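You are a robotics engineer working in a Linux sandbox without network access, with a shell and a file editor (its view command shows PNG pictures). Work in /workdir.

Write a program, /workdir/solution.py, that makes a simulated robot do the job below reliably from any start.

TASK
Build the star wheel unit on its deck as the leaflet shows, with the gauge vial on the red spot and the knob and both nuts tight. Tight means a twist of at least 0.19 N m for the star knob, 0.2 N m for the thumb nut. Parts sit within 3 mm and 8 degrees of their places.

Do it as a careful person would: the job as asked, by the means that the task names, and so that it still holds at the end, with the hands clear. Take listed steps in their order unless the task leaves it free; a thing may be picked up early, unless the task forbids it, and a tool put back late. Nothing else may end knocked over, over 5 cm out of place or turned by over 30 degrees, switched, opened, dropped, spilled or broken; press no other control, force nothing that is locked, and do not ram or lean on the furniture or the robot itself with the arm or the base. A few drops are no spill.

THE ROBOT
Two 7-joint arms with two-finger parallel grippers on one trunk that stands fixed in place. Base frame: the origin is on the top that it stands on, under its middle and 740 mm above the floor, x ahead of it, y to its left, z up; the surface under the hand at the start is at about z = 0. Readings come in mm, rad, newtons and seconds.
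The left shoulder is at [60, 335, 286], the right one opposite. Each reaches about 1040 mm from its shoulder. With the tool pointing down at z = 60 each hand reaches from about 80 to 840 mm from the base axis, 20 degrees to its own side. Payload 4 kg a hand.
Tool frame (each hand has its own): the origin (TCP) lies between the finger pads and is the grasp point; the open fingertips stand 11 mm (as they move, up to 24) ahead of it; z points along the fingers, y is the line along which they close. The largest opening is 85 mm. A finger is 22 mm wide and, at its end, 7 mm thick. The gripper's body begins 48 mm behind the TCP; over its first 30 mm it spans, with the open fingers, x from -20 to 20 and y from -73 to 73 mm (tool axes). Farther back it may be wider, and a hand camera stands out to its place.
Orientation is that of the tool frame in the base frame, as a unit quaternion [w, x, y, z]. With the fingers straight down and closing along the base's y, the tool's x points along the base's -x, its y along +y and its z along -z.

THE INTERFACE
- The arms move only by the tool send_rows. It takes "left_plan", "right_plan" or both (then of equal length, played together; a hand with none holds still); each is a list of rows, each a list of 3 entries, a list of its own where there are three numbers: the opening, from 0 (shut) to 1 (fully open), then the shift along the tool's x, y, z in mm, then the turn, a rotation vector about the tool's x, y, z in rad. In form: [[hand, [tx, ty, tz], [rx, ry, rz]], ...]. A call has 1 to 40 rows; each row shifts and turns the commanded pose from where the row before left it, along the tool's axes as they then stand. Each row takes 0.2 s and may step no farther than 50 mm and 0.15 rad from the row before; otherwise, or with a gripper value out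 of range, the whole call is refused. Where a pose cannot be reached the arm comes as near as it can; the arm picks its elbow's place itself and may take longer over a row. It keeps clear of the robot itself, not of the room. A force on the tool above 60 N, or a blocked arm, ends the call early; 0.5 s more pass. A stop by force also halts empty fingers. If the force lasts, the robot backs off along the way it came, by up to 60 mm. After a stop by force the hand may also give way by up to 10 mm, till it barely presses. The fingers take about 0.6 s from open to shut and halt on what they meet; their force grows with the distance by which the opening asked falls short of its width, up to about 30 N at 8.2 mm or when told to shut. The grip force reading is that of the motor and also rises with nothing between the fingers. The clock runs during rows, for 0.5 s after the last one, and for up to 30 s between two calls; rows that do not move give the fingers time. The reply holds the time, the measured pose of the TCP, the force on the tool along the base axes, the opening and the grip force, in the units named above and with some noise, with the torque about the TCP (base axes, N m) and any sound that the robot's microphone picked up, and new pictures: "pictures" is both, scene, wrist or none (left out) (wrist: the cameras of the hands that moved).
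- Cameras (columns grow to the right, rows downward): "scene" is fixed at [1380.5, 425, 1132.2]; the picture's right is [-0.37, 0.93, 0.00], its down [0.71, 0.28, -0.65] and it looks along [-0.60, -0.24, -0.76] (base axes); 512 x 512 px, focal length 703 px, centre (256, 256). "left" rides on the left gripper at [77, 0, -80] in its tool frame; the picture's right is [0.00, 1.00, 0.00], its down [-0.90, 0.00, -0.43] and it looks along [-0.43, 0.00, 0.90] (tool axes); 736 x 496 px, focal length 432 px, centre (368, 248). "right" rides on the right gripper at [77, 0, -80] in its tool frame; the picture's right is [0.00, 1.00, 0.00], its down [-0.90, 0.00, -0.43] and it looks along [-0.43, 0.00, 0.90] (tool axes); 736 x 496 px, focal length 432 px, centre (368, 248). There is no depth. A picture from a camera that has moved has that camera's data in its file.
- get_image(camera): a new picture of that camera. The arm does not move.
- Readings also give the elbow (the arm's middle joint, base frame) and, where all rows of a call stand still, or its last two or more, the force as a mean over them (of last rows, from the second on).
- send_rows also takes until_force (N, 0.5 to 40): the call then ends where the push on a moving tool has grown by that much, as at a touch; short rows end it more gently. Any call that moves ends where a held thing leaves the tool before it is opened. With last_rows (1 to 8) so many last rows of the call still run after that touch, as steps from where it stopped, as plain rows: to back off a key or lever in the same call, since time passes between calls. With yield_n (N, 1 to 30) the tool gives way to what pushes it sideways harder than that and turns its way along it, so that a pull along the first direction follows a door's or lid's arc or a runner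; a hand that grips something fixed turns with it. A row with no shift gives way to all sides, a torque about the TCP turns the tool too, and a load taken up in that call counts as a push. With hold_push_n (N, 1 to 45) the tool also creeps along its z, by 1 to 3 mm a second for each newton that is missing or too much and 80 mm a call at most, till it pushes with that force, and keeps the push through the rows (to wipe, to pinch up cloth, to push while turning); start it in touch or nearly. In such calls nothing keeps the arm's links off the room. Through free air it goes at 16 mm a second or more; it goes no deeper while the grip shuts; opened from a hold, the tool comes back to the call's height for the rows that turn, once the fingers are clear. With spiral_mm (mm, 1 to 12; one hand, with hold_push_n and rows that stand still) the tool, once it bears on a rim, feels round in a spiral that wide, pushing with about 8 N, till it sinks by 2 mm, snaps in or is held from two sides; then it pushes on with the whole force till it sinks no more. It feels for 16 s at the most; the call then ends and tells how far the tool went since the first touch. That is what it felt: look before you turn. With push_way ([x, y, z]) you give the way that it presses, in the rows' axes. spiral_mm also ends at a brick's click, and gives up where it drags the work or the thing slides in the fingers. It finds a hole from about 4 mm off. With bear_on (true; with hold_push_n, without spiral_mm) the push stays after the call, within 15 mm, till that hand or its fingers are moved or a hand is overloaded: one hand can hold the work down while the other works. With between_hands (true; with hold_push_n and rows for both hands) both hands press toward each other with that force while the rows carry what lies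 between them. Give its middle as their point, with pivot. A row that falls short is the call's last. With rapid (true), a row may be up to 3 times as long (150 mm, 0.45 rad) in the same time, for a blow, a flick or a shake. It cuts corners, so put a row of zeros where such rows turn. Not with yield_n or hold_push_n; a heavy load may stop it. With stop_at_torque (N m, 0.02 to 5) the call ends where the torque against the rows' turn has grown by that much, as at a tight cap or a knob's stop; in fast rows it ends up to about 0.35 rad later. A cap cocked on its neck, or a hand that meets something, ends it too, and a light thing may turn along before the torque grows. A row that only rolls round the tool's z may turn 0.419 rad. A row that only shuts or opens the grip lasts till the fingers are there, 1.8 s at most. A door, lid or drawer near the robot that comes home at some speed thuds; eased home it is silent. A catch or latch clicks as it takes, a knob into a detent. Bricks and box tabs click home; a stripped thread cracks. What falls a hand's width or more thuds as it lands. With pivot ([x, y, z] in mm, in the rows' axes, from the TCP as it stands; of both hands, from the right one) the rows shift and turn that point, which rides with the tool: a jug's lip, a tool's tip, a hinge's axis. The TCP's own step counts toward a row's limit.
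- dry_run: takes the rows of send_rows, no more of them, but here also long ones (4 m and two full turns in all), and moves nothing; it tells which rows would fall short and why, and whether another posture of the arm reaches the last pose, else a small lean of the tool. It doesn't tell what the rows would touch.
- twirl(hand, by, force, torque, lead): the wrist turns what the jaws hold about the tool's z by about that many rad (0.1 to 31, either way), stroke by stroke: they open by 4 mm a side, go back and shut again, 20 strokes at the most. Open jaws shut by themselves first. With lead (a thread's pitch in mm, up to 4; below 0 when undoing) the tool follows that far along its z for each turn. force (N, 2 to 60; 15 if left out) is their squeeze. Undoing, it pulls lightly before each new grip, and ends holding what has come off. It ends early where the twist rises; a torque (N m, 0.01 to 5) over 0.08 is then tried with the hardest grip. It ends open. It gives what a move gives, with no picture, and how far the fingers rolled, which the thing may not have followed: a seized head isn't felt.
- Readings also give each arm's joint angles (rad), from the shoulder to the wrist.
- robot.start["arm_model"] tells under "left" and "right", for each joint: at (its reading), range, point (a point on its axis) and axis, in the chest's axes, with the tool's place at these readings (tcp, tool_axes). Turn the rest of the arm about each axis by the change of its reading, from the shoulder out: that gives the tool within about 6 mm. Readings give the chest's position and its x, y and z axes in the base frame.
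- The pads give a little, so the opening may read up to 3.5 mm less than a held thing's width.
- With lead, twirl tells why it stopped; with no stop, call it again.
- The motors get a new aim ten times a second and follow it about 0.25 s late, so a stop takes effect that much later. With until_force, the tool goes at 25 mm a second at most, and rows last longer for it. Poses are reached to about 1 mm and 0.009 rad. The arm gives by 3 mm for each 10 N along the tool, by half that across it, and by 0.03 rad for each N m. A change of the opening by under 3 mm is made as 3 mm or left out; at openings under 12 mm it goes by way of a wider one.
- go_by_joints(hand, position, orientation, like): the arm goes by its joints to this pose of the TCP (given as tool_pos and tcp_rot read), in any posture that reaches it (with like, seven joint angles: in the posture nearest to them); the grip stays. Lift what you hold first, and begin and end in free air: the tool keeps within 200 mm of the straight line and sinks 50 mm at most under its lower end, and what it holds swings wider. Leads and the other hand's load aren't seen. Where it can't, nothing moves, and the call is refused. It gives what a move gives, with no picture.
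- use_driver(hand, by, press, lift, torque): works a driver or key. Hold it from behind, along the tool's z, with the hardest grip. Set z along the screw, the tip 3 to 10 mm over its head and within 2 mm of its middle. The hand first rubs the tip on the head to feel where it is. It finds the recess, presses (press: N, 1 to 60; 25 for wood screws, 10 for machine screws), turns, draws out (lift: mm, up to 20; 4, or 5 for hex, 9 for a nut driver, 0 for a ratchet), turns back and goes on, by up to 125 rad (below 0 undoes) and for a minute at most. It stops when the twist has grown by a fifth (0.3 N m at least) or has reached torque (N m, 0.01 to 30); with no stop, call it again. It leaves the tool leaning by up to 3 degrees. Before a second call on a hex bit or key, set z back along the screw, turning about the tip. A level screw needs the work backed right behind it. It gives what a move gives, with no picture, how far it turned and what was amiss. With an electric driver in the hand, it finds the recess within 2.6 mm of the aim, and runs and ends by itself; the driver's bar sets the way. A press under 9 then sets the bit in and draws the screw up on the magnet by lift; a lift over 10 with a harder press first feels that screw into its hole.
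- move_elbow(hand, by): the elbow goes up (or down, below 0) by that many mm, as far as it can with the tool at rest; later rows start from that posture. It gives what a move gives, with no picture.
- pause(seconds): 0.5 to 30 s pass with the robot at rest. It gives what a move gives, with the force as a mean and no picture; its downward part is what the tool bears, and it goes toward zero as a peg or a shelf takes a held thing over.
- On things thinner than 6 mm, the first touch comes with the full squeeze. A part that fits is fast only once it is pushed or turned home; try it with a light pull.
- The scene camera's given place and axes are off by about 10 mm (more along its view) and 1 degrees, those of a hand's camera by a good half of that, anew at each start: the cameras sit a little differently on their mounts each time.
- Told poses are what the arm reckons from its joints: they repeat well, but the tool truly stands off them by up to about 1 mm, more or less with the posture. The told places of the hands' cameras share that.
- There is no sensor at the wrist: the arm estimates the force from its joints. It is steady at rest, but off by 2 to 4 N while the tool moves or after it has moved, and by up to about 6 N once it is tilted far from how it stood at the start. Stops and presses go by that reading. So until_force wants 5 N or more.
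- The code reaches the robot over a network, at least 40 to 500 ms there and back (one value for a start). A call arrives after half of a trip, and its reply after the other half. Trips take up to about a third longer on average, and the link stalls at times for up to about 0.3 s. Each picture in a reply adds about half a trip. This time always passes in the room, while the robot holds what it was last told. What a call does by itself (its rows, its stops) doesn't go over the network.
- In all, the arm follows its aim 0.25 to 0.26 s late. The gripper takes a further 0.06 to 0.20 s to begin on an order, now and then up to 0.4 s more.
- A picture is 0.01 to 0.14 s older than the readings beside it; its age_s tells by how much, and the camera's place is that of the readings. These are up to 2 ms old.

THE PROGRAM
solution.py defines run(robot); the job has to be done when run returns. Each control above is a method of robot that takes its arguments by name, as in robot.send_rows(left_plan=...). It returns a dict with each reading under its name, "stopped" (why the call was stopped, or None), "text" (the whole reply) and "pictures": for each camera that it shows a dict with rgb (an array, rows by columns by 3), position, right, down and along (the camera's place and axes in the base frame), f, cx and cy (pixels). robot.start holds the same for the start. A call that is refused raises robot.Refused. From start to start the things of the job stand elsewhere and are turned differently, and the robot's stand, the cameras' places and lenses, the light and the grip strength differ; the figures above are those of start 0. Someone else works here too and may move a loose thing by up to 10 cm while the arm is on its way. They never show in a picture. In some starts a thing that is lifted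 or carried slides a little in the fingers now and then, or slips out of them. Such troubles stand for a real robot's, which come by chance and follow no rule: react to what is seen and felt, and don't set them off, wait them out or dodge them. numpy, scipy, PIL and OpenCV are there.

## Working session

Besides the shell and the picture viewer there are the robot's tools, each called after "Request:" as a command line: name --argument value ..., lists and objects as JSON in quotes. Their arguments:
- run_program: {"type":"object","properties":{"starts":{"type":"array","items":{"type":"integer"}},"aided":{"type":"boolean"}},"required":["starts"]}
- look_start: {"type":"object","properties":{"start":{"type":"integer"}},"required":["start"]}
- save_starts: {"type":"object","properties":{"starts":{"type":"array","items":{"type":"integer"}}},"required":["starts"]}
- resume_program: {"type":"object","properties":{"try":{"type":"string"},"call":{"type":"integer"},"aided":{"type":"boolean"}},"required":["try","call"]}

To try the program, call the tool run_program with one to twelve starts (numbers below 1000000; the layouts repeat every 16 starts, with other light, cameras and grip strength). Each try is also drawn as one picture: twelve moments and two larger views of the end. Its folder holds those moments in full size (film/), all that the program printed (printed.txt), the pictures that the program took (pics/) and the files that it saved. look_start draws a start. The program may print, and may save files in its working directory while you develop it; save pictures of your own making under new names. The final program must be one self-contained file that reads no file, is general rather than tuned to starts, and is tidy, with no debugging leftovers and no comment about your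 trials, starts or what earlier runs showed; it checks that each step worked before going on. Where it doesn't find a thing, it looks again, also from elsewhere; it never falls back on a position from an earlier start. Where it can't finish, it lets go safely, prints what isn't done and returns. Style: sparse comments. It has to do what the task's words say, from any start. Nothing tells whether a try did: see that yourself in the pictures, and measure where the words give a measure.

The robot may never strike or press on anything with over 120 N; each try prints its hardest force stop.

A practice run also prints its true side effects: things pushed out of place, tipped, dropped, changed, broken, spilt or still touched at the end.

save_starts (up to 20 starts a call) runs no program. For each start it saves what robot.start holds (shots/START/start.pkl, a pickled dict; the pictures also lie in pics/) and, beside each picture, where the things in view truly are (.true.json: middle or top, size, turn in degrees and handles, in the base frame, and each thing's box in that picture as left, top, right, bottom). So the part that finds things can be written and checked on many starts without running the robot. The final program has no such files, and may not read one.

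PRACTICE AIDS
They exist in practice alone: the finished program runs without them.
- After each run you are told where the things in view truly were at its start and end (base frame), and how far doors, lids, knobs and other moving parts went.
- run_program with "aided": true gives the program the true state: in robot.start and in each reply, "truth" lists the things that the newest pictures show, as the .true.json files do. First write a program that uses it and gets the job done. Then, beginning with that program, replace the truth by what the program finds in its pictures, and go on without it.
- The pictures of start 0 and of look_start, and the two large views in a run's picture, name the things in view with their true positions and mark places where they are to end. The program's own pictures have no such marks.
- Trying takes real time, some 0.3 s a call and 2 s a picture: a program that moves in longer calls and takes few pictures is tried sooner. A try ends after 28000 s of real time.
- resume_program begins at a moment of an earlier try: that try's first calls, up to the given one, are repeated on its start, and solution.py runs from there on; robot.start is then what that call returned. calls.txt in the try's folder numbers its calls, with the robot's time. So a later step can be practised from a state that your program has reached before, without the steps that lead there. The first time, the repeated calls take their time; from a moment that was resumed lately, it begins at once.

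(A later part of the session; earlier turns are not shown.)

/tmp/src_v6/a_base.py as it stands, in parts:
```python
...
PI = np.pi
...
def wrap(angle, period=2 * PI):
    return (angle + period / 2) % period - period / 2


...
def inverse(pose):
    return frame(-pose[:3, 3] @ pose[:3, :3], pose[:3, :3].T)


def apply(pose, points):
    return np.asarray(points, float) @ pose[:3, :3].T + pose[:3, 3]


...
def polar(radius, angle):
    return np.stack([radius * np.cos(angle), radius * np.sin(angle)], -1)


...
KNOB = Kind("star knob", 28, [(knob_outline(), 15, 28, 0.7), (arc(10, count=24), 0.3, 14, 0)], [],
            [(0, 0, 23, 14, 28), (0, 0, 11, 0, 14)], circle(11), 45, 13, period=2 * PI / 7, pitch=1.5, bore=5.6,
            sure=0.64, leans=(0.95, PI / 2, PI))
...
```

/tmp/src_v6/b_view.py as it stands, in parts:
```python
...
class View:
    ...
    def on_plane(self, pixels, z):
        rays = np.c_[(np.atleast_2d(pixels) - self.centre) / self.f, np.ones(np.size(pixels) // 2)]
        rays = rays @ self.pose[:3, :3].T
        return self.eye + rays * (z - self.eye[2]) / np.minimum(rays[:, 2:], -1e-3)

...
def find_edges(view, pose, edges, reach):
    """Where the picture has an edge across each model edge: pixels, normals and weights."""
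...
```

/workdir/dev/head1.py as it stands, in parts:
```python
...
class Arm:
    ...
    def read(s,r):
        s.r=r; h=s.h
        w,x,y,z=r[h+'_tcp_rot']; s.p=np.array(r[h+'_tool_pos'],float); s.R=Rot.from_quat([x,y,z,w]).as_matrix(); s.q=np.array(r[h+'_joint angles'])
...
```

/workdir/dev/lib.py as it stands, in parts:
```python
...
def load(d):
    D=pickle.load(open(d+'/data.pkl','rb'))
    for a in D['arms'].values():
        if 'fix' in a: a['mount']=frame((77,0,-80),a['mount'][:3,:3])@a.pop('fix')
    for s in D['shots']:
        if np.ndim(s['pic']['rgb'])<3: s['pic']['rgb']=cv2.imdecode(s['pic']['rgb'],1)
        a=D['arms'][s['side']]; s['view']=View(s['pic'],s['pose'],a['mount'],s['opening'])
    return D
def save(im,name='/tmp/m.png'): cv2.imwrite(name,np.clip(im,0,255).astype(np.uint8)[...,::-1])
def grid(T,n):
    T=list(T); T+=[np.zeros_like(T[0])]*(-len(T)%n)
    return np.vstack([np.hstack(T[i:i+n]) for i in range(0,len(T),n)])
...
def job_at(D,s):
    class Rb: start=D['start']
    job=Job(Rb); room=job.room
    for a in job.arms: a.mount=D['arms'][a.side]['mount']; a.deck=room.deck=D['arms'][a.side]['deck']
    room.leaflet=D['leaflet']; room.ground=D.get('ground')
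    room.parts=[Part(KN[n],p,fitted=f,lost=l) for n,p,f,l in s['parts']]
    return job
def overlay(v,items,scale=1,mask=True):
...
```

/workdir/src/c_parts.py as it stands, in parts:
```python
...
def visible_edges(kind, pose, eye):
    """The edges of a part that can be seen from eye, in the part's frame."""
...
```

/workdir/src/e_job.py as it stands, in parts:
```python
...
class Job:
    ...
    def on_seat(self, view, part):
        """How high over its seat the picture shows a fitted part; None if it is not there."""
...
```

```bash
cd /workdir; sed -n 1,290p src/e_job.py
```

```text
# ---------------------------------------------------------------- the job

# Turn and tilt of the hand, the camera's distance, and how far to the left of the deck's middle it looks.
CALIBRATION_VIEWS = ((0, 0.45, 340, 0), (-0.7, 0.6, 270, 70), (-1.4, 0, 245, -60), (0, 0, 250, 80), (0, 0, 250, -80),
                     (1.4, 0, 245, 60), (0.7, 0.6, 270, -70))
# Places to look at, in the deck's frame: a first round, and a second for what is missing or in doubt.
SURVEYS = (((130, 330), (-130, 330), (20, 40), (190, -40), (130, -280), (-90, -280)),
           ((-220, -300), (0, -400), (220, -380), (230, -150), (230, 170), (220, 400), (0, 300), (-220, 220),
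            (-170, 0)))
LIKE_ENOUGH, LENIENCY = 0.58, 0.12
CARRY_STEP = 15.0
RUN_DOWN_TORQUE, FINAL_TORQUE, PROOF_TORQUE = 0.28, 0.5, 0.24


class Job:
    def __init__(self, robot):
        self.robot = robot
        self.arms = [Arm(robot, "left"), Arm(robot, "right")]
        self.room = Room(self.arms)
        self.planner = Planner(self.room)
        self.active = None

    # ------------------------------------------------ getting about

    def travel(self, arm, goal):
        """Goes to goal by a clear way; where there is none, by way of the parking place or from higher up."""
        for attempt in range(4):
            if arm.flipped():
                arm.unfold()
            if self.go(arm, goal):
                return
            arm.centre_elbow()
            if self.go(arm, arm.parking):
                continue
            if attempt:
                arm.unfold()
            else:
                arm.move(shifted(arm.goal, UP * 50), 10, until_force=10)
        raise Trouble("the %s hand found no clear way" % arm.side)

    def go(self, arm, goal):
        legs = self.room.route(arm, arm.goal, goal, arm.shape(), [arm.hold.part] if arm.hold else [])
        poses = [arm.goal]
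        for leg in legs or []:
            if not np.allclose(leg[-1], poses[-1]):
                for pose in leg + leg[-1:]:
                    poses += between(poses[-1], pose, CARRY_STEP, 0.145) if arm.hold else [pose]
        return legs is not None and self.sweep(arm, poses[1:] or [goal])

    def sweep(self, arm, poses):
        """Follows the poses in stretches short enough to keep the swinging elbow off the wall."""
        while poses:
            postures = [arm.posture(pose) for pose in [arm.pose] + poses]
            gaps = self.room.off_wall(np.array([posture[2] for posture in postures])) - LINK_RADIUS
            astray = gaps[0] + LINK_RADIUS - self.room.off_wall(arm.elbow)
            if arm.elbow_astray() > 110 or astray > 0.3 * gaps.min():
                arm.centre_elbow()
                astray = gaps[0] + LINK_RADIUS - self.room.off_wall(arm.elbow)
            wrist = np.array([posture[0][[0, 4, 6]] for posture in postures])
            swings = ELBOW_SWING * np.abs(wrist - wrist[0]).sum(1)
            count = max(2, np.cumprod(gaps - astray - swings > 10)[1:].sum())
            if not arm.follow(poses[:count]):
                return False
            poses = poses[count:]
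        return True

    def use(self, arm):
        """Parks the other hand."""
        if self.active not in (None, arm):
            self.park(self.active)
        self.active = arm

    def park(self, arm):
        self.travel(arm, arm.parking)
        arm.centre_elbow()

    def look_at(self, target, distance, arms=None, **choice):
        nearest = sorted(self.arms, key=lambda arm: np.linalg.norm(target - arm.shoulder) - 120 * (arm is self.active))
        for arm in arms or nearest:
            pose = self.room.viewpoint(arm, target, distance, **choice)
            if pose is not None:
                self.use(arm)
                arm.grip = FULL_OPENING
                try:
                    self.travel(arm, pose)
                except Trouble:
                    continue
                return arm.look()
        return None

    # ------------------------------------------------ finding the way round the bench

    def find_bench(self):
        views = [View(self.robot.start["pictures"]["scene"])]
        for arm in self.arms:
            arm.unfold()
        views += [arm.look() for arm in self.arms]
        views.append(View(self.robot.get_image(camera="scene")["pictures"]["scene"]))
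        deck, score = max((find_deck(view) for view in views), key=lambda found: found[1])
        for arm in self.arms:
            if score < 0.55:
                arm.move(frame(arm.shoulder + (380, -180 * arm.sign, 70), aim(-0.4 * arm.sign, 0.4)), 40)
                views.append(arm.look())
                deck, score = find_deck(views[-1])
                arm.move(arm.parking, 40)
        if score < 0.55:
            raise Trouble("the deck was not found")
        self.room.deck = deck
        self.room.leaflet, score = find_leaflet(views, deck)
        if score < 0.4:
            raise Trouble("the leaflet was not found")

    def calibrate(self, arm):
        views, sightings = [], []
        for lift in (0, 50):
            for turn, tilt, distance, aside in CALIBRATION_VIEWS:
                middle = apply(self.room.deck, (25, 0, 0))
                target = middle + rot_z(arm.bearing(middle) + turn)[:, 1] * aside
                view = self.look_at(target, distance + lift, [arm], turns=(turn, 0.7 * turn),
                                    tilts=(tilt, tilt + 0.2, tilt - 0.2))
                if view is not None:
                    views.append(view)
                    deck, score = find_deck(view, self.room.deck)
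                    if score > 0.35:
                        sightings.append((view, deck))
                        if arm is self.arms[0] and len(sightings) == 1:
                            self.room.deck = deck
            if len(sightings) >= 4:
                mount, deck, agreement = calibrate(arm.mount, views, sightings)
                if agreement > 0.55:
                    arm.mount, arm.deck = mount, deck
                    self.room.deck = deck
                    return
        raise Trouble("the %s camera could not be set against the deck" % arm.side)

    # ------------------------------------------------ finding the parts

    def mask(self, view, leave_out=(), level=0, deck=True, leaflet=True):
        """Hides what is known to be something else and rises above that level."""
        room = self.room
        view.unmask()
        if deck and level < 5:
            view.hide(apply(room.deck, [(x, y, z) for x in DECK_BOX[:2] for y in DECK_BOX[2:] for z in (0, -DECK_TOP)]))
        if leaflet:
            view.hide(apply(room.leaflet, [(x, y, z) for y in (-LEAFLET_HALF, LEAFLET_HALF)
                                           for x, z in ((0, 0), (-LEAFLET_RUN, LEAFLET_TOP), (-LEAFLET_DEPTH, 0))]))
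        known = [part.cylinders() for part in room.parts if part not in leave_out and not part.lost]
        for x, y, radius, bottom, top in np.vstack([room.posts(), *known]):
            if top > level + 3:
                rim = arc(radius + 2.5, count=12, centre=(x, y))
                view.hide(np.vstack([level_edges(rim, z)[:, :3] for z in (max(bottom, level), top)]))
        return view

    def survey(self, places):
        views = [self.look_at(apply(self.room.deck, (*place, -DECK_TOP)), 450) for place in places]
        return [view for view in views if view is not None]

    def pick_out(self, views, kinds, leniency):
        """Adds the parts of these kinds that the pictures show to the known ones."""
        room = self.room
        for kind in dict.fromkeys(kinds):
            found = find_parts([self.mask(view) for view in views], kind, apply(room.deck, (0, 0, -DECK_TOP)), 540)
            room.parts += [part for part in found[:room.missing().count(kind)] if part.score > kind.sure - leniency]

    def take_stock(self):
        """Finds all parts; those that stay unseen are marked for a closer search."""
        room, views = self.room, []
        for places, leniency in zip(SURVEYS, (0, LENIENCY)):
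            if room.missing():
                views += self.survey(places)
                leaflet, score = find_leaflet(views, room.deck)
                if score > 0.3:
                    room.leaflet = leaflet
                self.pick_out(views, room.missing(), leniency)
        if room.missing():
            # A missing part may have been taken for another: all are picked out anew, the missing ones first.
            known, missing, room.parts = room.parts, room.missing(), []
            self.pick_out(views, missing, 0)
            self.pick_out(views, room.missing(), LENIENCY)
            if room.missing():
                room.parts = known
        room.parts += [Part(kind, flat(*room.deck[:2, 3]), lost=True) for kind in room.missing()]
        room.ground = cv2.convexHull(np.array([part.grip_point[:2] for part in room.parts], np.float32))

    def follow_nudged(self, views):
        """Takes note of loose parts that the pictures show beside their places, as when a falling one hit them."""
        for part in self.room.parts:
            if part.upright and not (part.fitted or part.lost):
                seen = [view for view in views if in_sight(self.mask(view, [part]), part.kind, part.pose) > 0.7]
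                if seen and rated(seen, part.kind, part.pose).score < 0.4:
                    found = find_parts(seen, part.kind, part.grip_point, 70)
                    if found and found[0].score > part.kind.sure:
                        part.pose = found[0].pose

    def candidates(self, stray, views, centre, half):
        """What looks like the stray part, on the bench or on top of something, the likeliest first."""
        self.follow_nudged(views)
        room, kind, found = self.room, stray.kind, []
        levels = [(np.r_[centre[:2], room.deck[2, 3] - DECK_TOP], half)]
        levels += [(middle, size) for middle, size in room.tops() if np.abs(middle - centre)[:2].max() < half + size]
        for middle, size in levels:
            masked = [self.mask(view, level=middle[2]) for view in views]
            parts = [part for part in find_parts(masked, kind, middle, size) if room.bears(part.grip_point, stray)][:2]
            if kind.leans:
                places = [(masked, part.grip_point) for part in parts]
                places += [([view], place) for view in masked for place in busy_places(view, kind, middle, size)]
                parts = [part for part in parts if part.score > kind.sure]
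                parts += [identify(some, kind, place) for some, place in places if room.bears(place, stray)]
            found += [part for part in parts if room.bears(part.grip_point, stray)]
        if len(views) == 1:
            found += self.propped_up(kind, views, centre, 130, found)
        return sorted(found, key=lambda part: -part.score)

    def propped_up(self, kind, views, centre, half, found):
        """The best fit at a slant, for a squat part of which no level fit is convincing."""
        if not (kind.squat and views) or any(part.score > 0.85 for part in found):
            return []
        masked = [self.mask(view, level=SHAFT_TOP * (kind in KEYED), deck=False) for view in views]
        return [find_askew(masked, kind, centre, half)]

    def inspect(self, guess):
        """Looks at a candidate from above and from the side; gives what it turns out to be, and how surely."""
        kind, place = guess.kind, np.r_[guess.middle[:2], guess.grip_point[2]]
        views = [self.look_at(guess.middle, 230 if kind.leans else 300, **choice)
                 for choice in ({}, dict(turns=(0.8, -0.8, 0.3, -0.3), tilts=(0.1, 0.8, 0.25, 0.65)))]
        views = [self.mask(view, level=place[2]) for view in views if view]
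        found = find_parts(views, kind, place, 20, guesses=[guess.pose] if lean_of(guess.pose) < 0.01 else [])
        likest = identify(views, kind, place) if kind.leans else Part(kind, guess.pose)
        found += self.propped_up(kind, views, place, 30, found)
        best = max(found, key=lambda part: part.score, default=Part(kind, guess.pose))
        margin, fit_margin = likest.score - LIKE_ENOUGH, best.score - kind.sure
        if likest.upright and fit_margin > -0.1:
            return best, max(margin, fit_margin)
        on_its_head = margin > 0 and not likest.upright and not likest.lying
        return (likest, margin) if on_its_head or margin > fit_margin else (best, fit_margin)

    def seek(self, part):
        """Finds a part again that was moved or has slipped: close by first, then all over the bench."""
        near, refuted, best = part.grip_point, [], (None, -1)
        rounds = [(turn, tilt, None) for turn, tilt in ((0, 0.45), (1.0, 0.1), (-1.0, 0.8))]
        rounds += [(0, 0, places[i:i + 3]) for places in SURVEYS for i in range(0, len(places), 3)]
        for number, (turn, tilt, places) in enumerate(rounds, 1):
            if places:
                guesses = self.candidates(part, self.survey(places), self.room.deck[:3, 3], 540)
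            else:
                view = self.look_at(near, 320, turns=(turn, 0.6 * turn, turn + 0.5, turn - 0.5),
                                    tilts=(tilt, 0.45, 0.65, 0.25, 0.85))
                guesses = self.candidates(part, [view] if view else [], near, 170)
            for guess in guesses[:4]:
                new = all(np.linalg.norm((guess.middle - place) * (1, 1, 2)) > 15 for place in refuted)
                if new and guess.score > 0.45:
                    part.pose = guess.pose
                    best = max(best, self.inspect(guess), key=lambda found: found[1])
                    refuted.append(guess.middle)
                    if best[1] > 0:
                        break
            leniency = 0.1 if number == len(rounds) else 0.05 if number >= 3 else 0
            if best[1] + leniency * (part.doubts < 3) > 0:
                part.pose, part.lost = best[0].pose, False
                part.doubts += best[1] < 0
                return
        raise Trouble("the %s was not found" % part.kind.name)

    # ------------------------------------------------ picking and placing

    def close_look(self, arm, part):
        """Measures the part from just above it, and gives how far it stands from where it was thought to be."""
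        before, level = part.grip_point, part.middle[2] - part.kind.height / 2
        view = self.mask(arm.look(), [part], level, deck=False, leaflet=False)
        found = [other for other in find_parts([view], part.kind, before, 40, 0.3, [part.pose])
                 if other.score > part.kind.sure - (0.3 if np.linalg.norm(other.grip_point - before) < 7 else 0.1)]
        if not found:
            raise part.lose(before, "is not where it was")
        part.pose = found[0].pose
        return np.linalg.norm(part.grip_point - before)

    def fetch(self, plan):
        arm, part, kind = plan.arm, plan.part, plan.part.kind
        self.planner.tried.append(plan.grasp())
        self.use(arm)
        arm.grip = plan.opening
        self.travel(arm, plan.hover())
        for looks in range(5):
            moved = self.close_look(arm, part) if part.upright else 0
            if moved > 10 or not np.isfinite(self.planner.pick_strain(plan, least=-1)):
                raise Trouble("the %s has been moved" % kind.name)
            arm.settle(plan.hover())
            if looks and moved < 1.5:
                break
```

```bash
cd /workdir; sed -n 291,600p src/e_job.py
```

```text
        grasp = plan.grasp()
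        arm.move(grasp, 5, until_force=8)
        short = arm.pose[2, 3] - grasp[2, 3]
        if short < 2:
            arm.settle(grasp)
        if short < 0.7 * (kind.height - kind.grip_z):
            arm.set_grip(0)
            if abs(arm.opening - kind.width) < 3.5 or plan.rough and arm.opening > 6:
                arm.hold = Hold(arm.look(), part, plan.along)
                arm.move(shifted(arm.goal, UP * LIFT), 12)
                if short >= 2 and not plan.seat.on_bench:
                    raise Trouble("the %s lay askew" % kind.name)
                return
        arm.set_grip(plan.opening)
        arm.move(shifted(arm.goal, UP * LIFT), 10)
        raise part.lose(part.grip_point, "was missed")

    def check_hold(self, arm, seat, target):
        """Looks how the part lies in the fingers, and whether it can still go to its seat like that."""
        hold = arm.hold
        if hold.update(arm.look(), self.room.blockers(hold.part)) < 0.35 and not seat.on_bench:
            raise Trouble("the %s can't be made out in the fingers" % hold.kind.name)
        release = target @ inverse(hold.pose)
        if hold.kind.pitch and not seat.on_bench and (apart(release, target) > 1.8 or PI - lean_of(release) > 0.05):
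            raise Trouble("the %s is off the wrist's axis" % hold.kind.name)
        if not np.isfinite(self.planner.place_strain(arm, hold.part, hold.pose, seat, target, -2)):
            raise Trouble("the %s has slid in the fingers" % hold.kind.name)

    def lower(self, arm, seat, target):
        """Lowers the held part till it rests on its seat, or on the start of its thread."""
        hold, kind, start = arm.hold, arm.hold.kind, seat.rise + 4
        allowed = 8 if seat.on_bench else {NUT: seat.rise - 2.5, KNOB: seat.rise + 2}.get(kind, 5)

        def above(pose, z):
            return shifted(pose, UP * z) @ inverse(hold.pose)

        def height():
            return (arm.pose @ hold.pose)[2, 3] - target[2, 3]

        self.check_hold(arm, seat, target)
        if kind is VIAL and not seat.on_bench:
            # It enters the upper pocket from the side and the lower one from above, then takes the wheels along.
            pocket = frame(self.pocket(arm), target[:3, :3])
            outside = shifted(pocket, 10 * arm.deck[:3, 0])
            arm.settle(above(outside, start))
            if arm.move(above(outside, 40), 4, until_force=8):
                arm.move(above(pocket, 40), 2, until_force=8)
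                inside = arm.move(above(pocket, 3), 4, until_force=8)
                start, target = (3, target) if inside else (height() + 4, pocket)
        for turn in (0, 0.02, -0.02, 0.045, -0.045):
            turn *= {WHITE: 1, BLUE: 1, GUIDE: 0.5}.get(kind, 0)
            aimed = target @ flat(kind.grip_x, yaw=turn) @ flat(-kind.grip_x)
            arm.settle(above(aimed, start))
            arm.move(above(aimed, -2.5), 4, until_force=8)
            if height() > allowed and not seat.on_bench:
                arm.feel_in()
            if height() < allowed:
                return
            if seat.on_bench:
                self.room.obstacles.append((*target[:2, 3], 30, 0, height()))
                break
            start = min(height(), seat.rise) + 4
            arm.move(shifted(arm.goal, UP * 6), 3)
            self.check_hold(arm, seat, target)
        arm.move(shifted(arm.goal, UP * max(0, seat.rise + 14 - height())), 4, until_force=12)
        raise Trouble("the %s did not go down to its place" % kind.name)

    def place(self, arm, seat):
        part, kind = arm.hold.part, arm.hold.kind
        strain, target = self.planner.placing(arm, part, arm.hold.pose, seat, least=-1)
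        if not np.isfinite(strain):
            raise Trouble("the %s is held the wrong way for its place" % kind.name)
        try:
            self.travel(arm, shifted(target, UP * (seat.rise + 10)) @ inverse(arm.hold.pose))
            self.lower(arm, seat, target)
        except Trouble:
            if not part.lost or seat.on_bench or apart(part.pose, target) > 10:
                raise
            # It slipped out right over its seat, and may have dropped onto it.
            part.pose, part.fitted, part.lost = target, True, False
            arm.move(shifted(arm.goal, UP * LIFT), 10)
            return self.confirm(arm, part)
        arm.move(arm.pose)
        arm.hold = None
        part.lost = not part.upright
        part.pose, part.fitted = target, not seat.on_bench
        if kind.pitch and part.fitted:
            return self.screw_down(arm, part)
        arm.set_grip(arm.opening + 16 if seat.on_bench else kind.width + 7)
        arm.move(shifted(arm.goal, UP * (seat.rise + 25)), 10)
        if part.fitted:
            self.confirm(arm, part)

    def pocket(self, arm):
        """The middle of the lower wheel's pocket over the red spot."""
        wheel = next(part for part in self.room.parts if part.kind is WHITE)
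        turn = np.clip(wrap(yaw_of(wheel.pose) - yaw_of(arm.deck), WHITE.period), -0.025, 0.025)
        return apply(arm.deck @ flat(yaw=turn), (SPOT[0] - 0.3, 0, 0))

    def on_seat(self, view, part):
        """How high over its seat the picture shows a fitted part; None if it is not there."""
        kind = part.kind
        turns = np.linspace(0, kind.period, 12, endpoint=False) if kind is KNOB else (0,)
        heights = np.arange(-2, 15, 0.5) if kind.pitch else (0,)
        poses = np.array([part.pose @ flat(0, 0, z, turn) for z in heights for turn in turns])
        start = poses[edge_agreement(view, poses, level_edges(kind.layers[0][0], kind.height), 2).argmax()]
        pose, share = fit_part([view], kind, start, ON_SEAT, blockers=self.room.blockers(part))
        if share < 0.45 or abs(pose[2, 3] - start[2, 3]) > 7:
            return None
        part.pose = part.pose @ flat(yaw=yaw_of(inverse(part.pose) @ pose))
        return pose[2, 3] - part.pose[2, 3]

    def confirm(self, arm, part):
        """Makes sure by a picture that the part is on its seat."""
        view = arm.look()
        for turn in (0.8, -0.8, None):
            if view is not None and self.on_seat(view, part) is not None:
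                return
            if turn is not None:
                top = part.grip_point + UP * part.kind.height
                view = self.look_at(top, 200, turns=(turn, 0.5 * turn), tilts=(0.65, 0.45))
        raise part.lose(part.grip_point, "is not on its seat")

    def put_aside(self, arm):
        """Sets down what the hand holds on a free part of the bench."""
        hold = arm.hold
        for seat in self.planner.free_seats(hold.part):
            seat.lean = 0 if hold.part.upright else None
            if np.isfinite(self.planner.placing(arm, hold.part, hold.pose, seat)[0]):
                return self.place(arm, seat)
        raise Trouble("there is no room to put the %s down" % hold.kind.name)

    # ------------------------------------------------ threads

    def centre_on(self, arm, part):
        """Sets the open fingers round a nut or the knob, and gives how far that has still to go down."""
        height = self.on_seat(arm.look(), part)
        if height is None:
            arm.move(shifted(arm.goal, UP * LIFT), 10)
            raise part.lose(part.grip_point, "is not on its thread")
        heading = heading_and_tilt(arm.pose)[0]
        grasp = grasp_pose(part.kind, part.grip_point + UP * (max(height, 0) + 0.5), heading, 0)
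        if arm.pose[2, 3] > grasp[2, 3] + 10:
            arm.settle(shifted(grasp, UP * (arm.pose[2, 3] - grasp[2, 3])))
            if not arm.move(grasp, 5, until_force=8):
                arm.move(shifted(arm.goal, UP * LIFT), 10)
                raise Trouble("the fingers did not get round the %s" % part.kind.name)
        arm.settle(grasp)
        return height

    def twirl(self, arm, part, by, force, torque):
        """Turns a nut or the knob; tells whether the twist stopped it, and how high it then stands."""
        stopped = arm.twirl(by, force, torque, np.copysign(part.kind.pitch, by))
        arm.set_grip(part.kind.width + 12)
        arm.unroll()
        return stopped, self.centre_on(arm, part)

    def run_down(self, arm, part):
        """Turns a nut or the knob down its thread, and tells whether it got to the end."""
        _, height = self.twirl(arm, part, 7, 20, RUN_DOWN_TORQUE)
        for _ in range(8):
            before = height
            stopped, height = self.twirl(arm, part, 31, 20, RUN_DOWN_TORQUE)
            if stopped or before - height < 1.5:
                if height < 2.5:
                    return True
                # It has not caught the thread well: back a little, press it on, and try again.
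                self.twirl(arm, part, -3, 20, FINAL_TORQUE)
                arm.set_grip(0)
                arm.move(shifted(arm.goal, -3 * UP), 1, until_force=8)
        return False

    def screw_down(self, arm, part, height=np.inf):
        """Runs the nut or knob between the fingers down, tightens it, proves that with a new grip, and leaves it."""
        part.tight = False
        if height < 2.5 or self.run_down(arm, part):
            for _ in range(4):
                self.twirl(arm, part, 6, 60, FINAL_TORQUE)
                stopped, height = self.twirl(arm, part, 1.5, 20, PROOF_TORQUE)
                part.tight = stopped and height < 2.5
                if part.tight:
                    break
        arm.set_grip(part.kind.width + 12)
        arm.move(shifted(arm.goal, UP * 35), 10)
        if not part.tight:
            raise Trouble("the %s did not get tight" % part.kind.name)

    def tighten(self, seat):
        """Goes back to a nut or the knob on its thread and screws it down."""
        part = self.room.part_on(seat)
        held = inverse(grasp_pose(part.kind, np.zeros(3), 0, 0))
        strain, target, arm = min(((*self.planner.placing(arm, part, held, seat, least=-1), arm) for arm in self.arms),
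                                  key=lambda option: option[0] - (option[2] is self.active))
        if not np.isfinite(strain):
            raise Trouble("no hand can reach the %s" % part.kind.name)
        self.use(arm)
        arm.grip = part.kind.width + 12
        self.travel(arm, shifted(target, UP * 40) @ inverse(held))
        self.screw_down(arm, part, self.centre_on(arm, part))

    # ------------------------------------------------ the whole

    def fill(self, seats):
        """Puts a part on the first of these seats, and tightens it if it has a thread; tries anew after a trouble."""
        seat = seats[0]
        for _ in range(16):
            if self.room.done(seat):
                return
            for part in self.room.parts:
                if part.lost:
                    self.seek(part)
            holding = self.active and self.active.hold
            plan = None if holding or self.room.part_on(seat) else self.planner.choose(seats)
            try:
                if holding:
                    self.put_aside(self.active)
                elif plan is None:
                    self.tighten(seat)
                else:
                    self.fetch(plan)
                    self.place(plan.arm, plan.seat)
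            except Trouble as trouble:
                print("Trying again:", trouble)
        if not self.room.part_on(seat):
            raise Trouble("the %s could not be put in its place" % seat.kind.name)

    def build(self):
        self.find_bench()
        for arm in self.arms:
            self.calibrate(arm)
        self.take_stock()
        for seats in seats_in_order():
            for i in range(len(seats)):
                self.fill(seats[i:])
            if seats[0].kind is NUT:
                # The second nut may have eased the first.
                self.room.part_on(seats[0]).tight = False
                self.fill(seats[:1])
        self.use(None)

    def let_go(self):
        """Sets down what is held and takes the hand away."""
        arm = self.active
        if arm and arm.hold:
            with suppress(Trouble):
                self.put_aside(arm)
        if arm and arm.hold:
            arm.hold = None
            arm.move(shifted(arm.goal, -UP * arm.goal[2, 3]), 5, until_force=8)
        if arm:
            arm.set_grip(min(arm.opening + 12, FULL_OPENING))
            arm.move(shifted(arm.goal, UP * LIFT), 10, until_force=12)
            self.park(arm)


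def run(robot):
    job = Job(robot)
    try:
        job.build()
    except (Trouble, robot.Refused) as trouble:
        print("Stopped:", trouble)
        with suppress(Trouble, robot.Refused):
            job.let_go()
    left = [("tightening the " if job.room.part_on(seat) else "fitting the ") + seat.kind.name
            for seats in seats_in_order() for seat in seats if not job.room.done(seat)]
    print("Not done: " + ", ".join(left) if left else "The star wheel unit is built.")
```

```bash
cd /workdir; cat dev/t_audit2.py; cat dev/x_log.py; ls runs/035_start122 | head; cat dev/ed.py
```

```text
import json,collections,numpy as np
R=collections.defaultdict(list)
for l in open('/tmp/audit.txt'): w,v,where=json.loads(l); R[w].append((round(v,2),where[5:]))
for w in sorted(R): print(w,len(R[w]),'median %.2f'%np.median([v for v,_ in R[w]]),sorted(R[w])[:4])


# ======== development overlay: logging only
import pickle, time, traceback
np.set_printoptions(precision=2,suppress=True,linewidth=200)
def run(robot):
    log=open('log.txt','w'); shots=[]; trace=[]; stack=[]; last=[None]; calls=[0]; now=[0.0]
    def L(*a): print('%6.1f #%d'%(now[0],calls[0]),'  '*len(stack),*a,file=log,flush=True)
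    class Spy:
        start=robot.start; Refused=robot.Refused
        def __getattr__(self,n):
            f=getattr(robot,n)
            def g(**k):
                r=f(**k); calls[0]+=1; now[0]=r.get('time_s',now[0])
                if r.get('stopped') and 'twist' not in r['stopped']: L('STOP',n,r['stopped'],{q:v for q,v in k.items() if 'plan' not in q})
                snd=[x for x in r['text'].split('\n') if 'sound' in x or 'hear' in x]
                if snd: L('SOUND',snd)
                if n=='twirl': L('twirl',k['by'],k['torque'],r.get('fingers rolled'),r.get('strokes'),bool(r['stopped']))
                if r.get('truth'): last[0]=r['truth']
                trace.append((calls[0],n,k,{q:v for q,v in r.items() if q not in('text','truth','pictures')}))
                return r
            return g
    def truth(kind,at):
        c=[t for t in last[0] or [] if t['name']==kind.name]
        if not c: return ''
        t=min(c,key=lambda t:np.linalg.norm(np.array(t['centre'])-at)); return 'TRUE %s yaw %s tilt %s'%(t['centre'],t['yaw'],t['tilt'])
    def mid(kind,pose): return apply(pose,(82.5 if kind is GUIDE else 0,0,kind.height/2))
    def show(x):
        if isinstance(x,Arm): return x.side
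        if isinstance(x,tuple) and isinstance(x[0],Part): return show(x[0])
        if isinstance(x,Part): m=mid(x.kind,x.pose); return '%s %s %.0f %s %s'%(x.kind.name,m,np.degrees(yaw_of(x.pose) if x.upright else x.axis_heading),('s%.2f '%x.score if x not in job.room.parts else '')+('' if x.upright else 'LEAN%.0f'%np.degrees(lean_of(x.pose))),truth(x.kind,m))
        if isinstance(x,Plan): return '%s %s head %.2f tilt %.2f spare %d cost %.2f%s'%(x.arm.side,x.part.kind.name,wrap(x.heading),x.tilt,x.spare,x.cost,' RELAY' if x.seat.on_bench else '')
        if isinstance(x,Seat): return 'seat%s'%x.pose[:3,3]
        if isinstance(x,(float,np.floating)): return '%.2f'%x
        if isinstance(x,np.ndarray) and x.shape==(4,4): return str(x[:3,3])
        return '' if x is None or isinstance(x,(list,tuple,View)) or np.ndim(x)>1 else str(x)
    def watch(cls,name,after=None,before=False):
        f=getattr(cls,name)
        def g(self,*a,**k):
            if before: L(name+':',*map(show,a))
            stack.append(name)
            try: r=f(self,*a,**k)
            except Trouble as e:
                stack.pop(); L(name,'!!',e); raise
            stack.pop()
            if after!=0: L(name,*map(show,a),'->',show(r),after(self,*a) if after else '')
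            return r
        setattr(cls,name,g)
    def held(job,arm,*a):
        h=arm.hold
        if not h: return ''
        h.first=getattr(h,'first',h.pose); c=inverse(h.first)@h.pose; m=mid(h.kind,arm.pose@h.pose)
        return 'open %.1f grip %.0f f %s change %s %s at %s %s'%(arm.opening,arm.reply[arm.side+'_grasp_force'],np.round(arm.reply[arm.side+'_ft_force'],1),c[:3,3],np.degrees(Rotation.from_matrix(c[:3,:3]).as_rotvec()),m,truth(h.kind,m))
    watch(Planner,'choose'); watch(Job,'close_look'); watch(Job,'fetch',lambda j,p:held(j,p.arm)); watch(Job,'check_hold',held); watch(Job,'lower',held)
    watch(Job,'confirm'); watch(Job,'centre_on'); watch(Job,'seek',before=True); watch(Job,'inspect'); watch(Job,'put_aside',before=True); watch(Job,'screw_down'); watch(Job,'tighten',before=True); watch(Job,'travel',0); watch(Job,'place',0)
    watch(Job,'take_stock',lambda j:' '.join('%s %.2f'%(p.kind.name.split()[-1],p.score) for p in j.room.parts)); watch(Hold,'update')
    for n in EXTRA_WATCH: watch(Job,n,before=True)
    def look(arm):
        v=real_look(arm); p=arm.reply['pictures'][arm.side]
        shots.append(dict(tag='/'.join(stack),call=calls[0],side=arm.side,pic=dict(p,rgb=cv2.imencode('.png',np.asarray(p['rgb']))[1]),opening=arm.opening,truth=last[0],
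            pose=arm.pose,held=arm.hold and (arm.hold.kind.name,arm.hold.pose),parts=[(q.kind.name,q.pose,q.fitted,q.lost) for q in job.room.parts]))
        return v
    real_look=Arm.look; Arm.look=look
    global LOG; LOG=L
    if RESUME:
        D=pickle.load(open('/workdir/runs/%s/data.pkl'%RESUME[0],'rb')); Spy.start=robot.start=D['start']; calls[0]=RESUME[1]
    job=Job(Spy()); t0=time.time()
    if RESUME:
        r=job.robot.pause(seconds=.5); s=[s for s in D['shots'] if s['call']<=RESUME[1]][-1]; KN={k.name:k for k in STOCK}
        for a in job.arms:
            a.take(r); a.goal=a.pose; a.grip=a.opening; a.mount=D['arms'][a.side]['mount']; a.deck=job.room.deck=D['arms'][a.side]['deck']
            if a.side==s['side']: job.active=a
        job.room.leaflet=D['leaflet']; job.room.ground=D['ground']; job.room.parts=[Part(KN[n],p,fitted=f,lost=l) for n,p,f,l in s['parts']]
    try: DEV_RUN(job)
    except Exception: L(traceback.format_exc()); print(traceback.format_exc()[-600:])
    finally:
        print('time',now[0],'calls',calls[0],'real %.0f'%(time.time()-t0))
        pickle.dump(dict(shots=shots,trace=trace,arms={a.side:dict(mount=a.mount,deck=a.deck) for a in job.arms},leaflet=job.room.leaflet,ground=job.room.ground,start=robot.start),open('data.pkl','wb'))
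EXTRA_WATCH=[]; RESUME=None
def DEV_RUN(job): job.build()
calls.txt
data.pkl
film
film.png
log.txt
pics
printed.txt
solution.py
def sub(path,a,b):
    path='/workdir/'+path; s=open(path).read(); assert s.count(a)==1,(path,s.count(a),a); open(path,'w').write(s.replace(a,b))
def between(path,a,b,new):
    path='/workdir/'+path; s=open(path).read(); assert s.count(a)==1,(path,s.count(a),a); i=s.index(a); j=s.index(b,i) if b else len(s); open(path,'w').write(s[:i]+new+s[j:])
A,B,C,D,J='src/a_base.py','src/b_view.py','src/c_parts.py','src/d_arm.py','src/e_job.py'
```

```bash
cd /workdir; cat dev/t_audit.py; cat dev/lib.py | head -80; ls runs/*/data.pkl | wc -l
```

```text
exec(open('/workdir/dev/lib.py').read())
import os
def tints(view,kind,pose,z):
    pixels = view.project(apply(pose, np.c_[kind.face, np.full(len(kind.face), z)]))
    pixels = pixels[view.shows(pixels)]
    if len(pixels) < 3: return None
    colour = np.median(sample(view.image, pixels[None])[0], 0) / view.grey
    red, green, blue = colour / (colour.max() + 0.15)
    t={"red": red - max(green, blue) - 0.3, "green": green - max(red, blue) - 0.08, "blue": blue - max(red, green) - 0.16, "yellow": min(red, green) - blue - 0.15, "grey": 0}
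    o=max((k for k in t if k!=kind.hue),key=t.get)
    return float(t[kind.hue]-t[o]),o
out=open('/tmp/audit.txt','w')
def rec(what,val,*where): print(json.dumps([what,float(val),' '.join(map(str,where))]),file=out,flush=True)
for d in sorted(glob.glob('runs/03[5-7]*')+glob.glob('runs/040*')):
    if not os.path.exists(d+'/data.pkl'): continue
    D=load(d); S=D['shots']
    if S[0]['call']>10 or not any('take_stock' in s['tag'] for s in S): continue
    V=[View(D['start']['pictures']['scene'])]+[View(s['pic'],s['pose'],D['arms'][s['side']]['mount']) for s in S[:2]]
    deck,sc=max((find_deck(v) for v in V),key=lambda f:f[1]); rec('deck',sc,d)
    if deck is not None: rec('leaflet',find_leaflet(V,deck)[1],d)
    first=[i for i,s in enumerate(S) if 'take_stock' in s['tag']][0]
    class Rb: start=D['start']
    for arm in Job(Rb).arms:
        views=[View(s['pic'],s['pose'],arm.mount,s['opening']) for s in S[2:first] if s['side']==arm.side]
        sg=[(v,*find_deck(v,D['arms'][arm.side]['deck'])) for v in views]; sg=[(v,k) for v,k,sc in sg if sc>.35]
        rec('calib sightings',len(sg),d,arm.side)
        if len(sg)>=4: rec('calib',calibrate(arm.mount,views,sg)[2],d,arm.side)
    for s in S:
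        tag=s['tag']
        if not(tag.endswith('close_look') or tag.endswith('confirm') or tag.endswith('centre_on')): continue
        job=job_at(D,s); v=s['view']; tcp=s['pose'][:3,3]
        if tag.endswith('close_look'):
            part=min([p for p in job.room.parts if not p.fitted],key=lambda p:np.hypot(*(p.pinch-tcp)[:2]))
            m=apply(part.pose,(82.5 if part.kind is GUIDE else 0,0,part.kind.height/2))
            e=min([np.linalg.norm(np.array(t['centre'])-m) for t in s['truth'] or [] if t['name']==part.kind.name],default=99)
            if e>4: continue
            job.mask(v,[part],part.middle[2]-part.kind.height/2,deck=False,leaflet=False)
            f=[o for o in find_parts([v],part.kind,part.grip_point,40,.3,[part.pose]) if np.linalg.norm(o.grip_point-part.grip_point)<7]
            rec('close '+part.kind.name,(f[0].score if f else 0)-part.kind.sure+.3,d,s['call'])
            t=tints(v,part.kind,part.pose,part.kind.layers[0][2])
            if t: rec('hue '+part.kind.name,t[0],d,s['call'],t[1])
        else:
            fit=[p for p in job.room.parts if p.fitted]
            part=min(fit,key=lambda p:np.hypot(*(p.pinch-tcp)[:2])-.2*(p.pose[2,3]))
            real=fit_part; got=[]
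            def fp(*a,**k): r=real(*a,**k); got.append(r[1]); return r
            fit_part=fp; job.on_seat(v,part); fit_part=real
            rec('seat '+part.kind.name,got[0]-.45,d,s['call'])
    del D,S
import pickle,time,json,glob,sys
exec(''.join(open(f).read() for f in sorted(glob.glob('/workdir/src/[a-z]_*.py'))))
np.set_printoptions(precision=2,suppress=True,linewidth=170)
KN={k.name:k for k in STOCK}
def from_truth(t):
    k=KN[t['name']]; x,y,_=t['centre']; yaw=np.radians(t['yaw'])
    if k is GUIDE: return Part(k,flat(x,y,0,yaw-PI/2)@flat(-82.5))
    return Part(k,flat(x,y,0,yaw))
def load(d):
    D=pickle.load(open(d+'/data.pkl','rb'))
    for a in D['arms'].values():
        if 'fix' in a: a['mount']=frame((77,0,-80),a['mount'][:3,:3])@a.pop('fix')
    for s in D['shots']:
        if np.ndim(s['pic']['rgb'])<3: s['pic']['rgb']=cv2.imdecode(s['pic']['rgb'],1)
        a=D['arms'][s['side']]; s['view']=View(s['pic'],s['pose'],a['mount'],s['opening'])
    return D
def save(im,name='/tmp/m.png'): cv2.imwrite(name,np.clip(im,0,255).astype(np.uint8)[...,::-1])
def grid(T,n):
    T=list(T); T+=[np.zeros_like(T[0])]*(-len(T)%n)
    return np.vstack([np.hstack(T[i:i+n]) for i in range(0,len(T),n)])
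def hide_fixed(v,deck,leaflet):
    v.hide(apply(deck,[(x,y,z) for x in DECK_BOX[:2] for y in DECK_BOX[2:] for z in (0,-12)]))
    for (x,y),top in [((0,0),SHAFT_TOP)]+[(s,STUD_TOP) for s in STUDS]:
        v.hide(apply(deck,np.vstack([level_edges(arc(9,count=8,centre=(x,y)),z)[:,:3] for z in (0,top)])))
    v.hide(apply(leaflet,[(x,y,z) for x,z in((0,0),(-LEAFLET_RUN,LEAFLET_TOP),(-LEAFLET_DEPTH,0)) for y in(-LEAFLET_HALF,LEAFLET_HALF)]))

def job_at(D,s):
    class Rb: start=D['start']
    job=Job(Rb); room=job.room
    for a in job.arms: a.mount=D['arms'][a.side]['mount']; a.deck=room.deck=D['arms'][a.side]['deck']
    room.leaflet=D['leaflet']; room.ground=D.get('ground')
    room.parts=[Part(KN[n],p,fitted=f,lost=l) for n,p,f,l in s['parts']]
    return job
def overlay(v,items,scale=1,mask=True):
    im=np.asarray(v.image).copy()
    if mask: im[v.open==0]*=.6
    im=cv2.resize(im,None,fx=scale,fy=scale)
    for kind,pose,col in items:
        e=visible_edges(kind,pose,v.eye)
        for p in (v.project(apply(pose,e[:,:3]))+.5)*scale-.5: cv2.circle(im,(int(round(p[0])),int(round(p[1]))),1,col,-1)
    return im
86
```

```bash
cd /workdir; cat > dev/t_seat.py <<'E'
exec(open('/workdir/dev/lib.py').read())
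R=[json.loads(l) for l in open('/tmp/audit.txt')]
K=sorted([(v,w) for n,v,w in R if n=='seat star knob'])
print(len(K),[round(v,2) for v,_ in K[:30]])
T=[]
for v,w in K[:6]:
    d,c=w.split(); D=load(d); s=[s for s in D['shots'] if s['call']==int(c)][0]
    job=job_at(D,s); part=[p for p in job.room.parts if p.kind is KNOB][0]
    real=fit_part; got=[]
    def fp(*a,**k): r=real(*a,**k); got.append(r); return r
    fit_part=fp; h=job.on_seat(s['view'],part); fit_part=real
    print(w,s['tag'],got[0][1],h)
    im=overlay(s['view'],[(KNOB,got[0][0],(255,0,0))])
    T.append(im[100:496,120:616]); del D
save(grid(T,3))
E
python dev/t_seat.py
```

```text
60 [0.03, 0.06, 0.09, 0.1, 0.11, 0.13, 0.14, 0.16, 0.16, 0.18, 0.2, 0.21, 0.22, 0.22, 0.23, 0.23, 0.24, 0.25, 0.26, 0.26, 0.26, 0.27, 0.28, 0.29, 0.29, 0.29, 0.29, 0.29, 0.29, 0.3]
runs/035_start122 613 place/screw_down/centre_on 0.48399089295187114 0.7451896424030622
runs/035_start122 597 place/screw_down/centre_on 0.5065906862669354 0.7885762799053566
runs/035_start121 582 place/screw_down/centre_on 0.540002045808015 0.6784052053804572
runs/035_start120 522 place/screw_down/centre_on 0.5492551326751709 0.32192115091973506
runs/036_start128 855 place/screw_down/centre_on 0.5567436695098877 7.68907252255363
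runs/035_start122 584 place/screw_down/centre_on 0.5775317439326534 8.27489298931394
```

View /tmp/m.png

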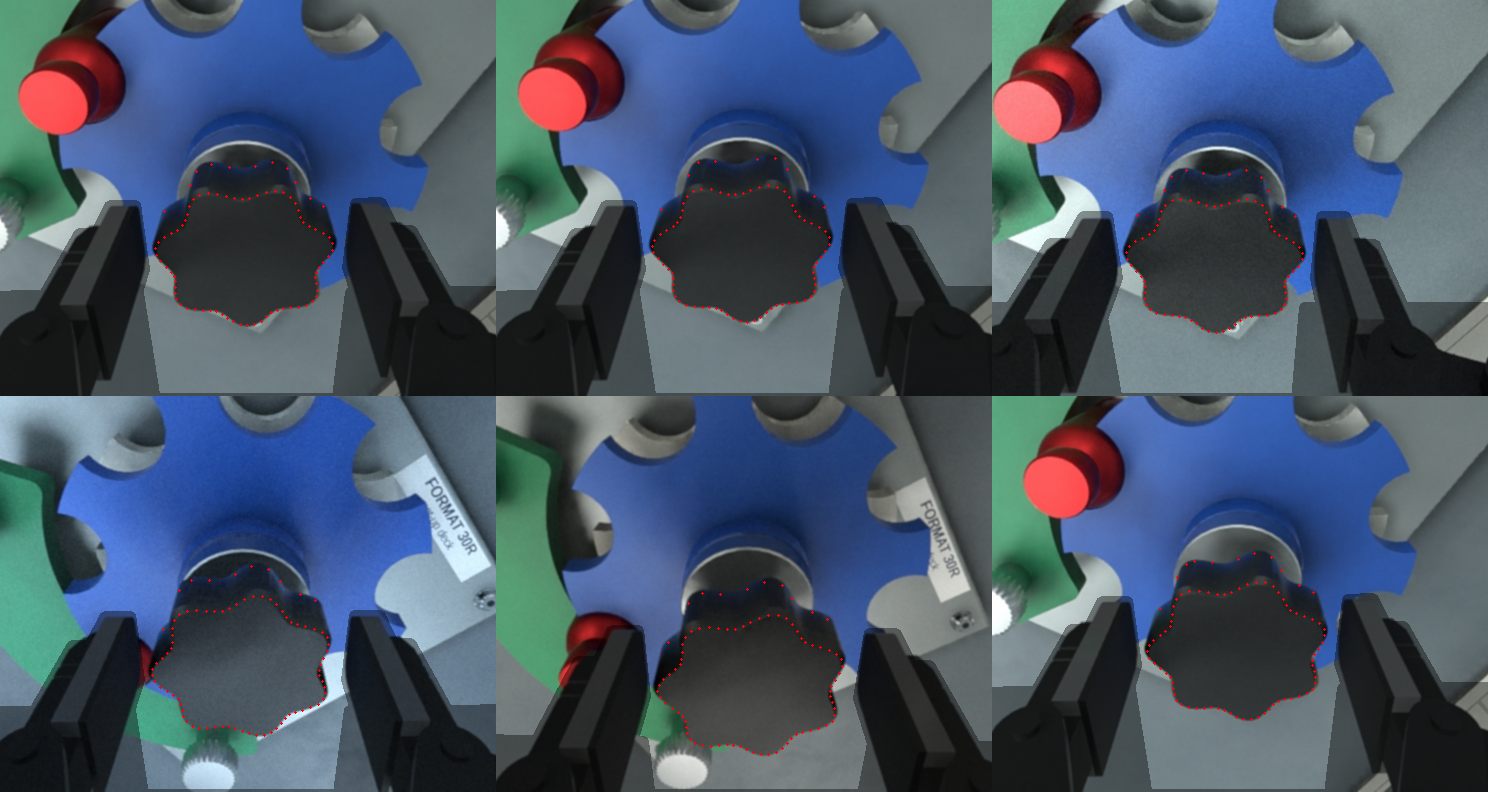

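```bash
cd /workdir; cat > dev/t_seat2.py <<'E'
exec(open('/workdir/dev/lib.py').read())
import collections
R=[json.loads(l) for l in open('/tmp/audit.txt')]
K=collections.defaultdict(list)
for n,v,w in R:
    if n=='seat star knob': K[w.split()[0]].append(int(w.split()[1]))
out=[]; keep=[]
for d,cs in K.items():
    D=load(d)
    for s in D['shots']:
        if s['call'] not in cs: continue
        job=job_at(D,s); part=[p for p in job.room.parts if p.kind is KNOB][0]; v=s['view']
        keep.append((d,dict(s,view=None),{k:D[k] for k in('start','arms','leaflet','ground')}))
        real=fit_part; got=[]
        def fp(*a,**k): r=real(*a,**k); got.append(r); return r
        fit_part=fp; h=job.on_seat(v,part); fit_part=real
        pose=got[0][0]
        e=visible_edges(KNOB,pose,v.eye)
        scale=v.f/np.linalg.norm(apply(pose,(0,0,28))-v.eye)
        px,ac,w,seen=find_edges(v,pose,e,max(2,1.5*scale))
        loc=np.array([apply(inverse(pose),v.on_plane(p,apply(pose,q[:3])[2])[0]) for p,q in zip(px,e)])
        eye=apply(inverse(pose),v.eye)
        for q,l,ww,sn in zip(e,loc,w,seen):
            facing=((eye[:2]-q[:2])@q[:2])>0
            if sn: out.append((q[2],wrap(np.arctan2(q[1],q[0]),2*PI/7),np.hypot(*q[:2]),np.hypot(*l[:2]),ww,facing))
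    del D
pickle.dump(keep,open('/tmp/knobshots.pkl','wb'))
O=np.array(out)
for z in np.unique(O[:,0]):
  for f in (0,1):
    S=O[(O[:,0]==z)&(O[:,5]==f)]
    if len(S)<20: continue
    print('z',z,'facing',f,len(S),'mean weight %.2f'%S[:,4].mean())
    if z in(15,28):
        for a in np.unique(np.round(np.abs(S[:,1]),3)):
            Q=S[np.abs(np.abs(S[:,1])-a)<.002]; G=Q[Q[:,4]>.5]
            if len(G): print('   a %.3f model %.2f seen %.2f sd %.2f w %.2f n %d'%(a,Q[0,2],np.median(G[:,3]),G[:,3].std(),Q[:,4].mean(),len(Q)))
E
python dev/t_seat2.py
```

```text
z 15.0 facing 0 54 mean weight 1.00
   a 0.000 model 23.30 seen 23.80 sd 0.16 w 1.00 n 4
   a 0.099 model 22.90 seen 23.51 sd 0.21 w 1.00 n 32
   a 0.195 model 21.90 seen 22.32 sd 0.15 w 1.00 n 18
z 15.0 facing 1 533 mean weight 0.96
   a 0.000 model 23.30 seen 24.36 sd 0.38 w 0.94 n 64
   a 0.099 model 22.90 seen 23.65 sd 0.44 w 0.91 n 190
   a 0.195 model 21.90 seen 22.56 sd 0.53 w 0.99 n 108
   a 0.286 model 20.72 seen 21.39 sd 0.44 w 0.99 n 171
z 28.0 facing 0 2475 mean weight 1.00
   a 0.000 model 22.60 seen 22.76 sd 0.27 w 1.00 n 254
   a 0.090 model 22.24 seen 22.33 sd 0.28 w 1.00 n 510
   a 0.180 model 21.29 seen 21.30 sd 0.24 w 1.00 n 494
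   a 0.269 model 20.11 seen 20.08 sd 0.26 w 1.00 n 491
   a 0.359 model 19.16 seen 19.09 sd 0.29 w 1.00 n 485
   a 0.449 model 18.80 seen 18.70 sd 0.33 w 1.00 n 241
z 28.0 facing 1 1724 mean weight 0.89
   a 0.000 model 22.60 seen 22.62 sd 0.49 w 0.85 n 165
   a 0.090 model 22.24 seen 22.27 sd 0.45 w 0.83 n 330
   a 0.180 model 21.29 seen 21.29 sd 0.29 w 0.91 n 346
   a 0.269 model 20.11 seen 20.06 sd 0.22 w 0.90 n 349
   a 0.359 model 19.16 seen 19.05 sd 0.22 w 0.90 n 355
   a 0.449 model 18.80 seen 18.65 sd 0.28 w 0.90 n 179
```

```bash
cd /workdir; cat > dev/t_seat3.py <<'E'
exec(open('/workdir/dev/lib.py').read())
keep=pickle.load(open('/tmp/knobshots.pkl','rb'))
def outline(r,a):
    angles = np.arange(70) * 2 * PI / 70
    points = polar(r + a * np.cos(7 * angles), angles)
    normals = (np.roll(points, -1, 0) - np.roll(points, 1, 0))[:, ::-1] * (1, -1)
    return np.c_[points, normals / np.linalg.norm(normals, axis=1, keepdims=True)]
real=fit_part
for r,a,fl,bot in ((20.7,1.9,.7,15),(20.7,2.0,.7,15),(20.7,2.0,1.3,15),(20.7,2.0,1.0,14.5),(20.7,2.0,.7,14),(20.7,2.1,1.3,15)):
    KNOB.layers[0]=(outline(r,a),bot,28,fl); S=[];H=[]
    for d,s,D in keep:
        v=View(s['pic'],s['pose'],D['arms'][s['side']]['mount'],s['opening'])
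        job=job_at(D,s); part=[p for p in job.room.parts if p.kind is KNOB][0]
        got=[]
        def fp(*a,**k): r=real(*a,**k); got.append(r); return r
        fit_part=fp; h=job.on_seat(v,part); fit_part=real
        S.append(got[0][1]); H.append(h if h is not None else 99)
    S=np.sort(S); H=np.array(H); print(r,a,fl,bot,S[:6],'median %.2f'%np.median(S),'low heights %.2f..%.2f'%(H[H<2.5].min(),H[H<2.5].max()))
E
python dev/t_seat3.py
```

```text
20.7 1.9 0.7 15 [0.48 0.51 0.54 0.55 0.56 0.58] median 0.75 low heights -0.44..0.79
20.7 2.0 0.7 15 [0.51 0.54 0.56 0.57 0.58 0.58] median 0.73 low heights -0.47..0.98
20.7 2.0 1.3 15 [0.6  0.62 0.65 0.65 0.66 0.67] median 0.77 low heights -0.43..0.29
20.7 2.0 1.0 14.5 [0.6  0.63 0.65 0.66 0.66 0.68] median 0.77 low heights -0.41..0.43
20.7 2.0 0.7 14 [0.56 0.62 0.63 0.63 0.64 0.65] median 0.74 low heights -0.46..0.71
20.7 2.1 1.3 15 [0.59 0.63 0.63 0.63 0.64 0.66] median 0.77 low heights -0.41..0.39
```

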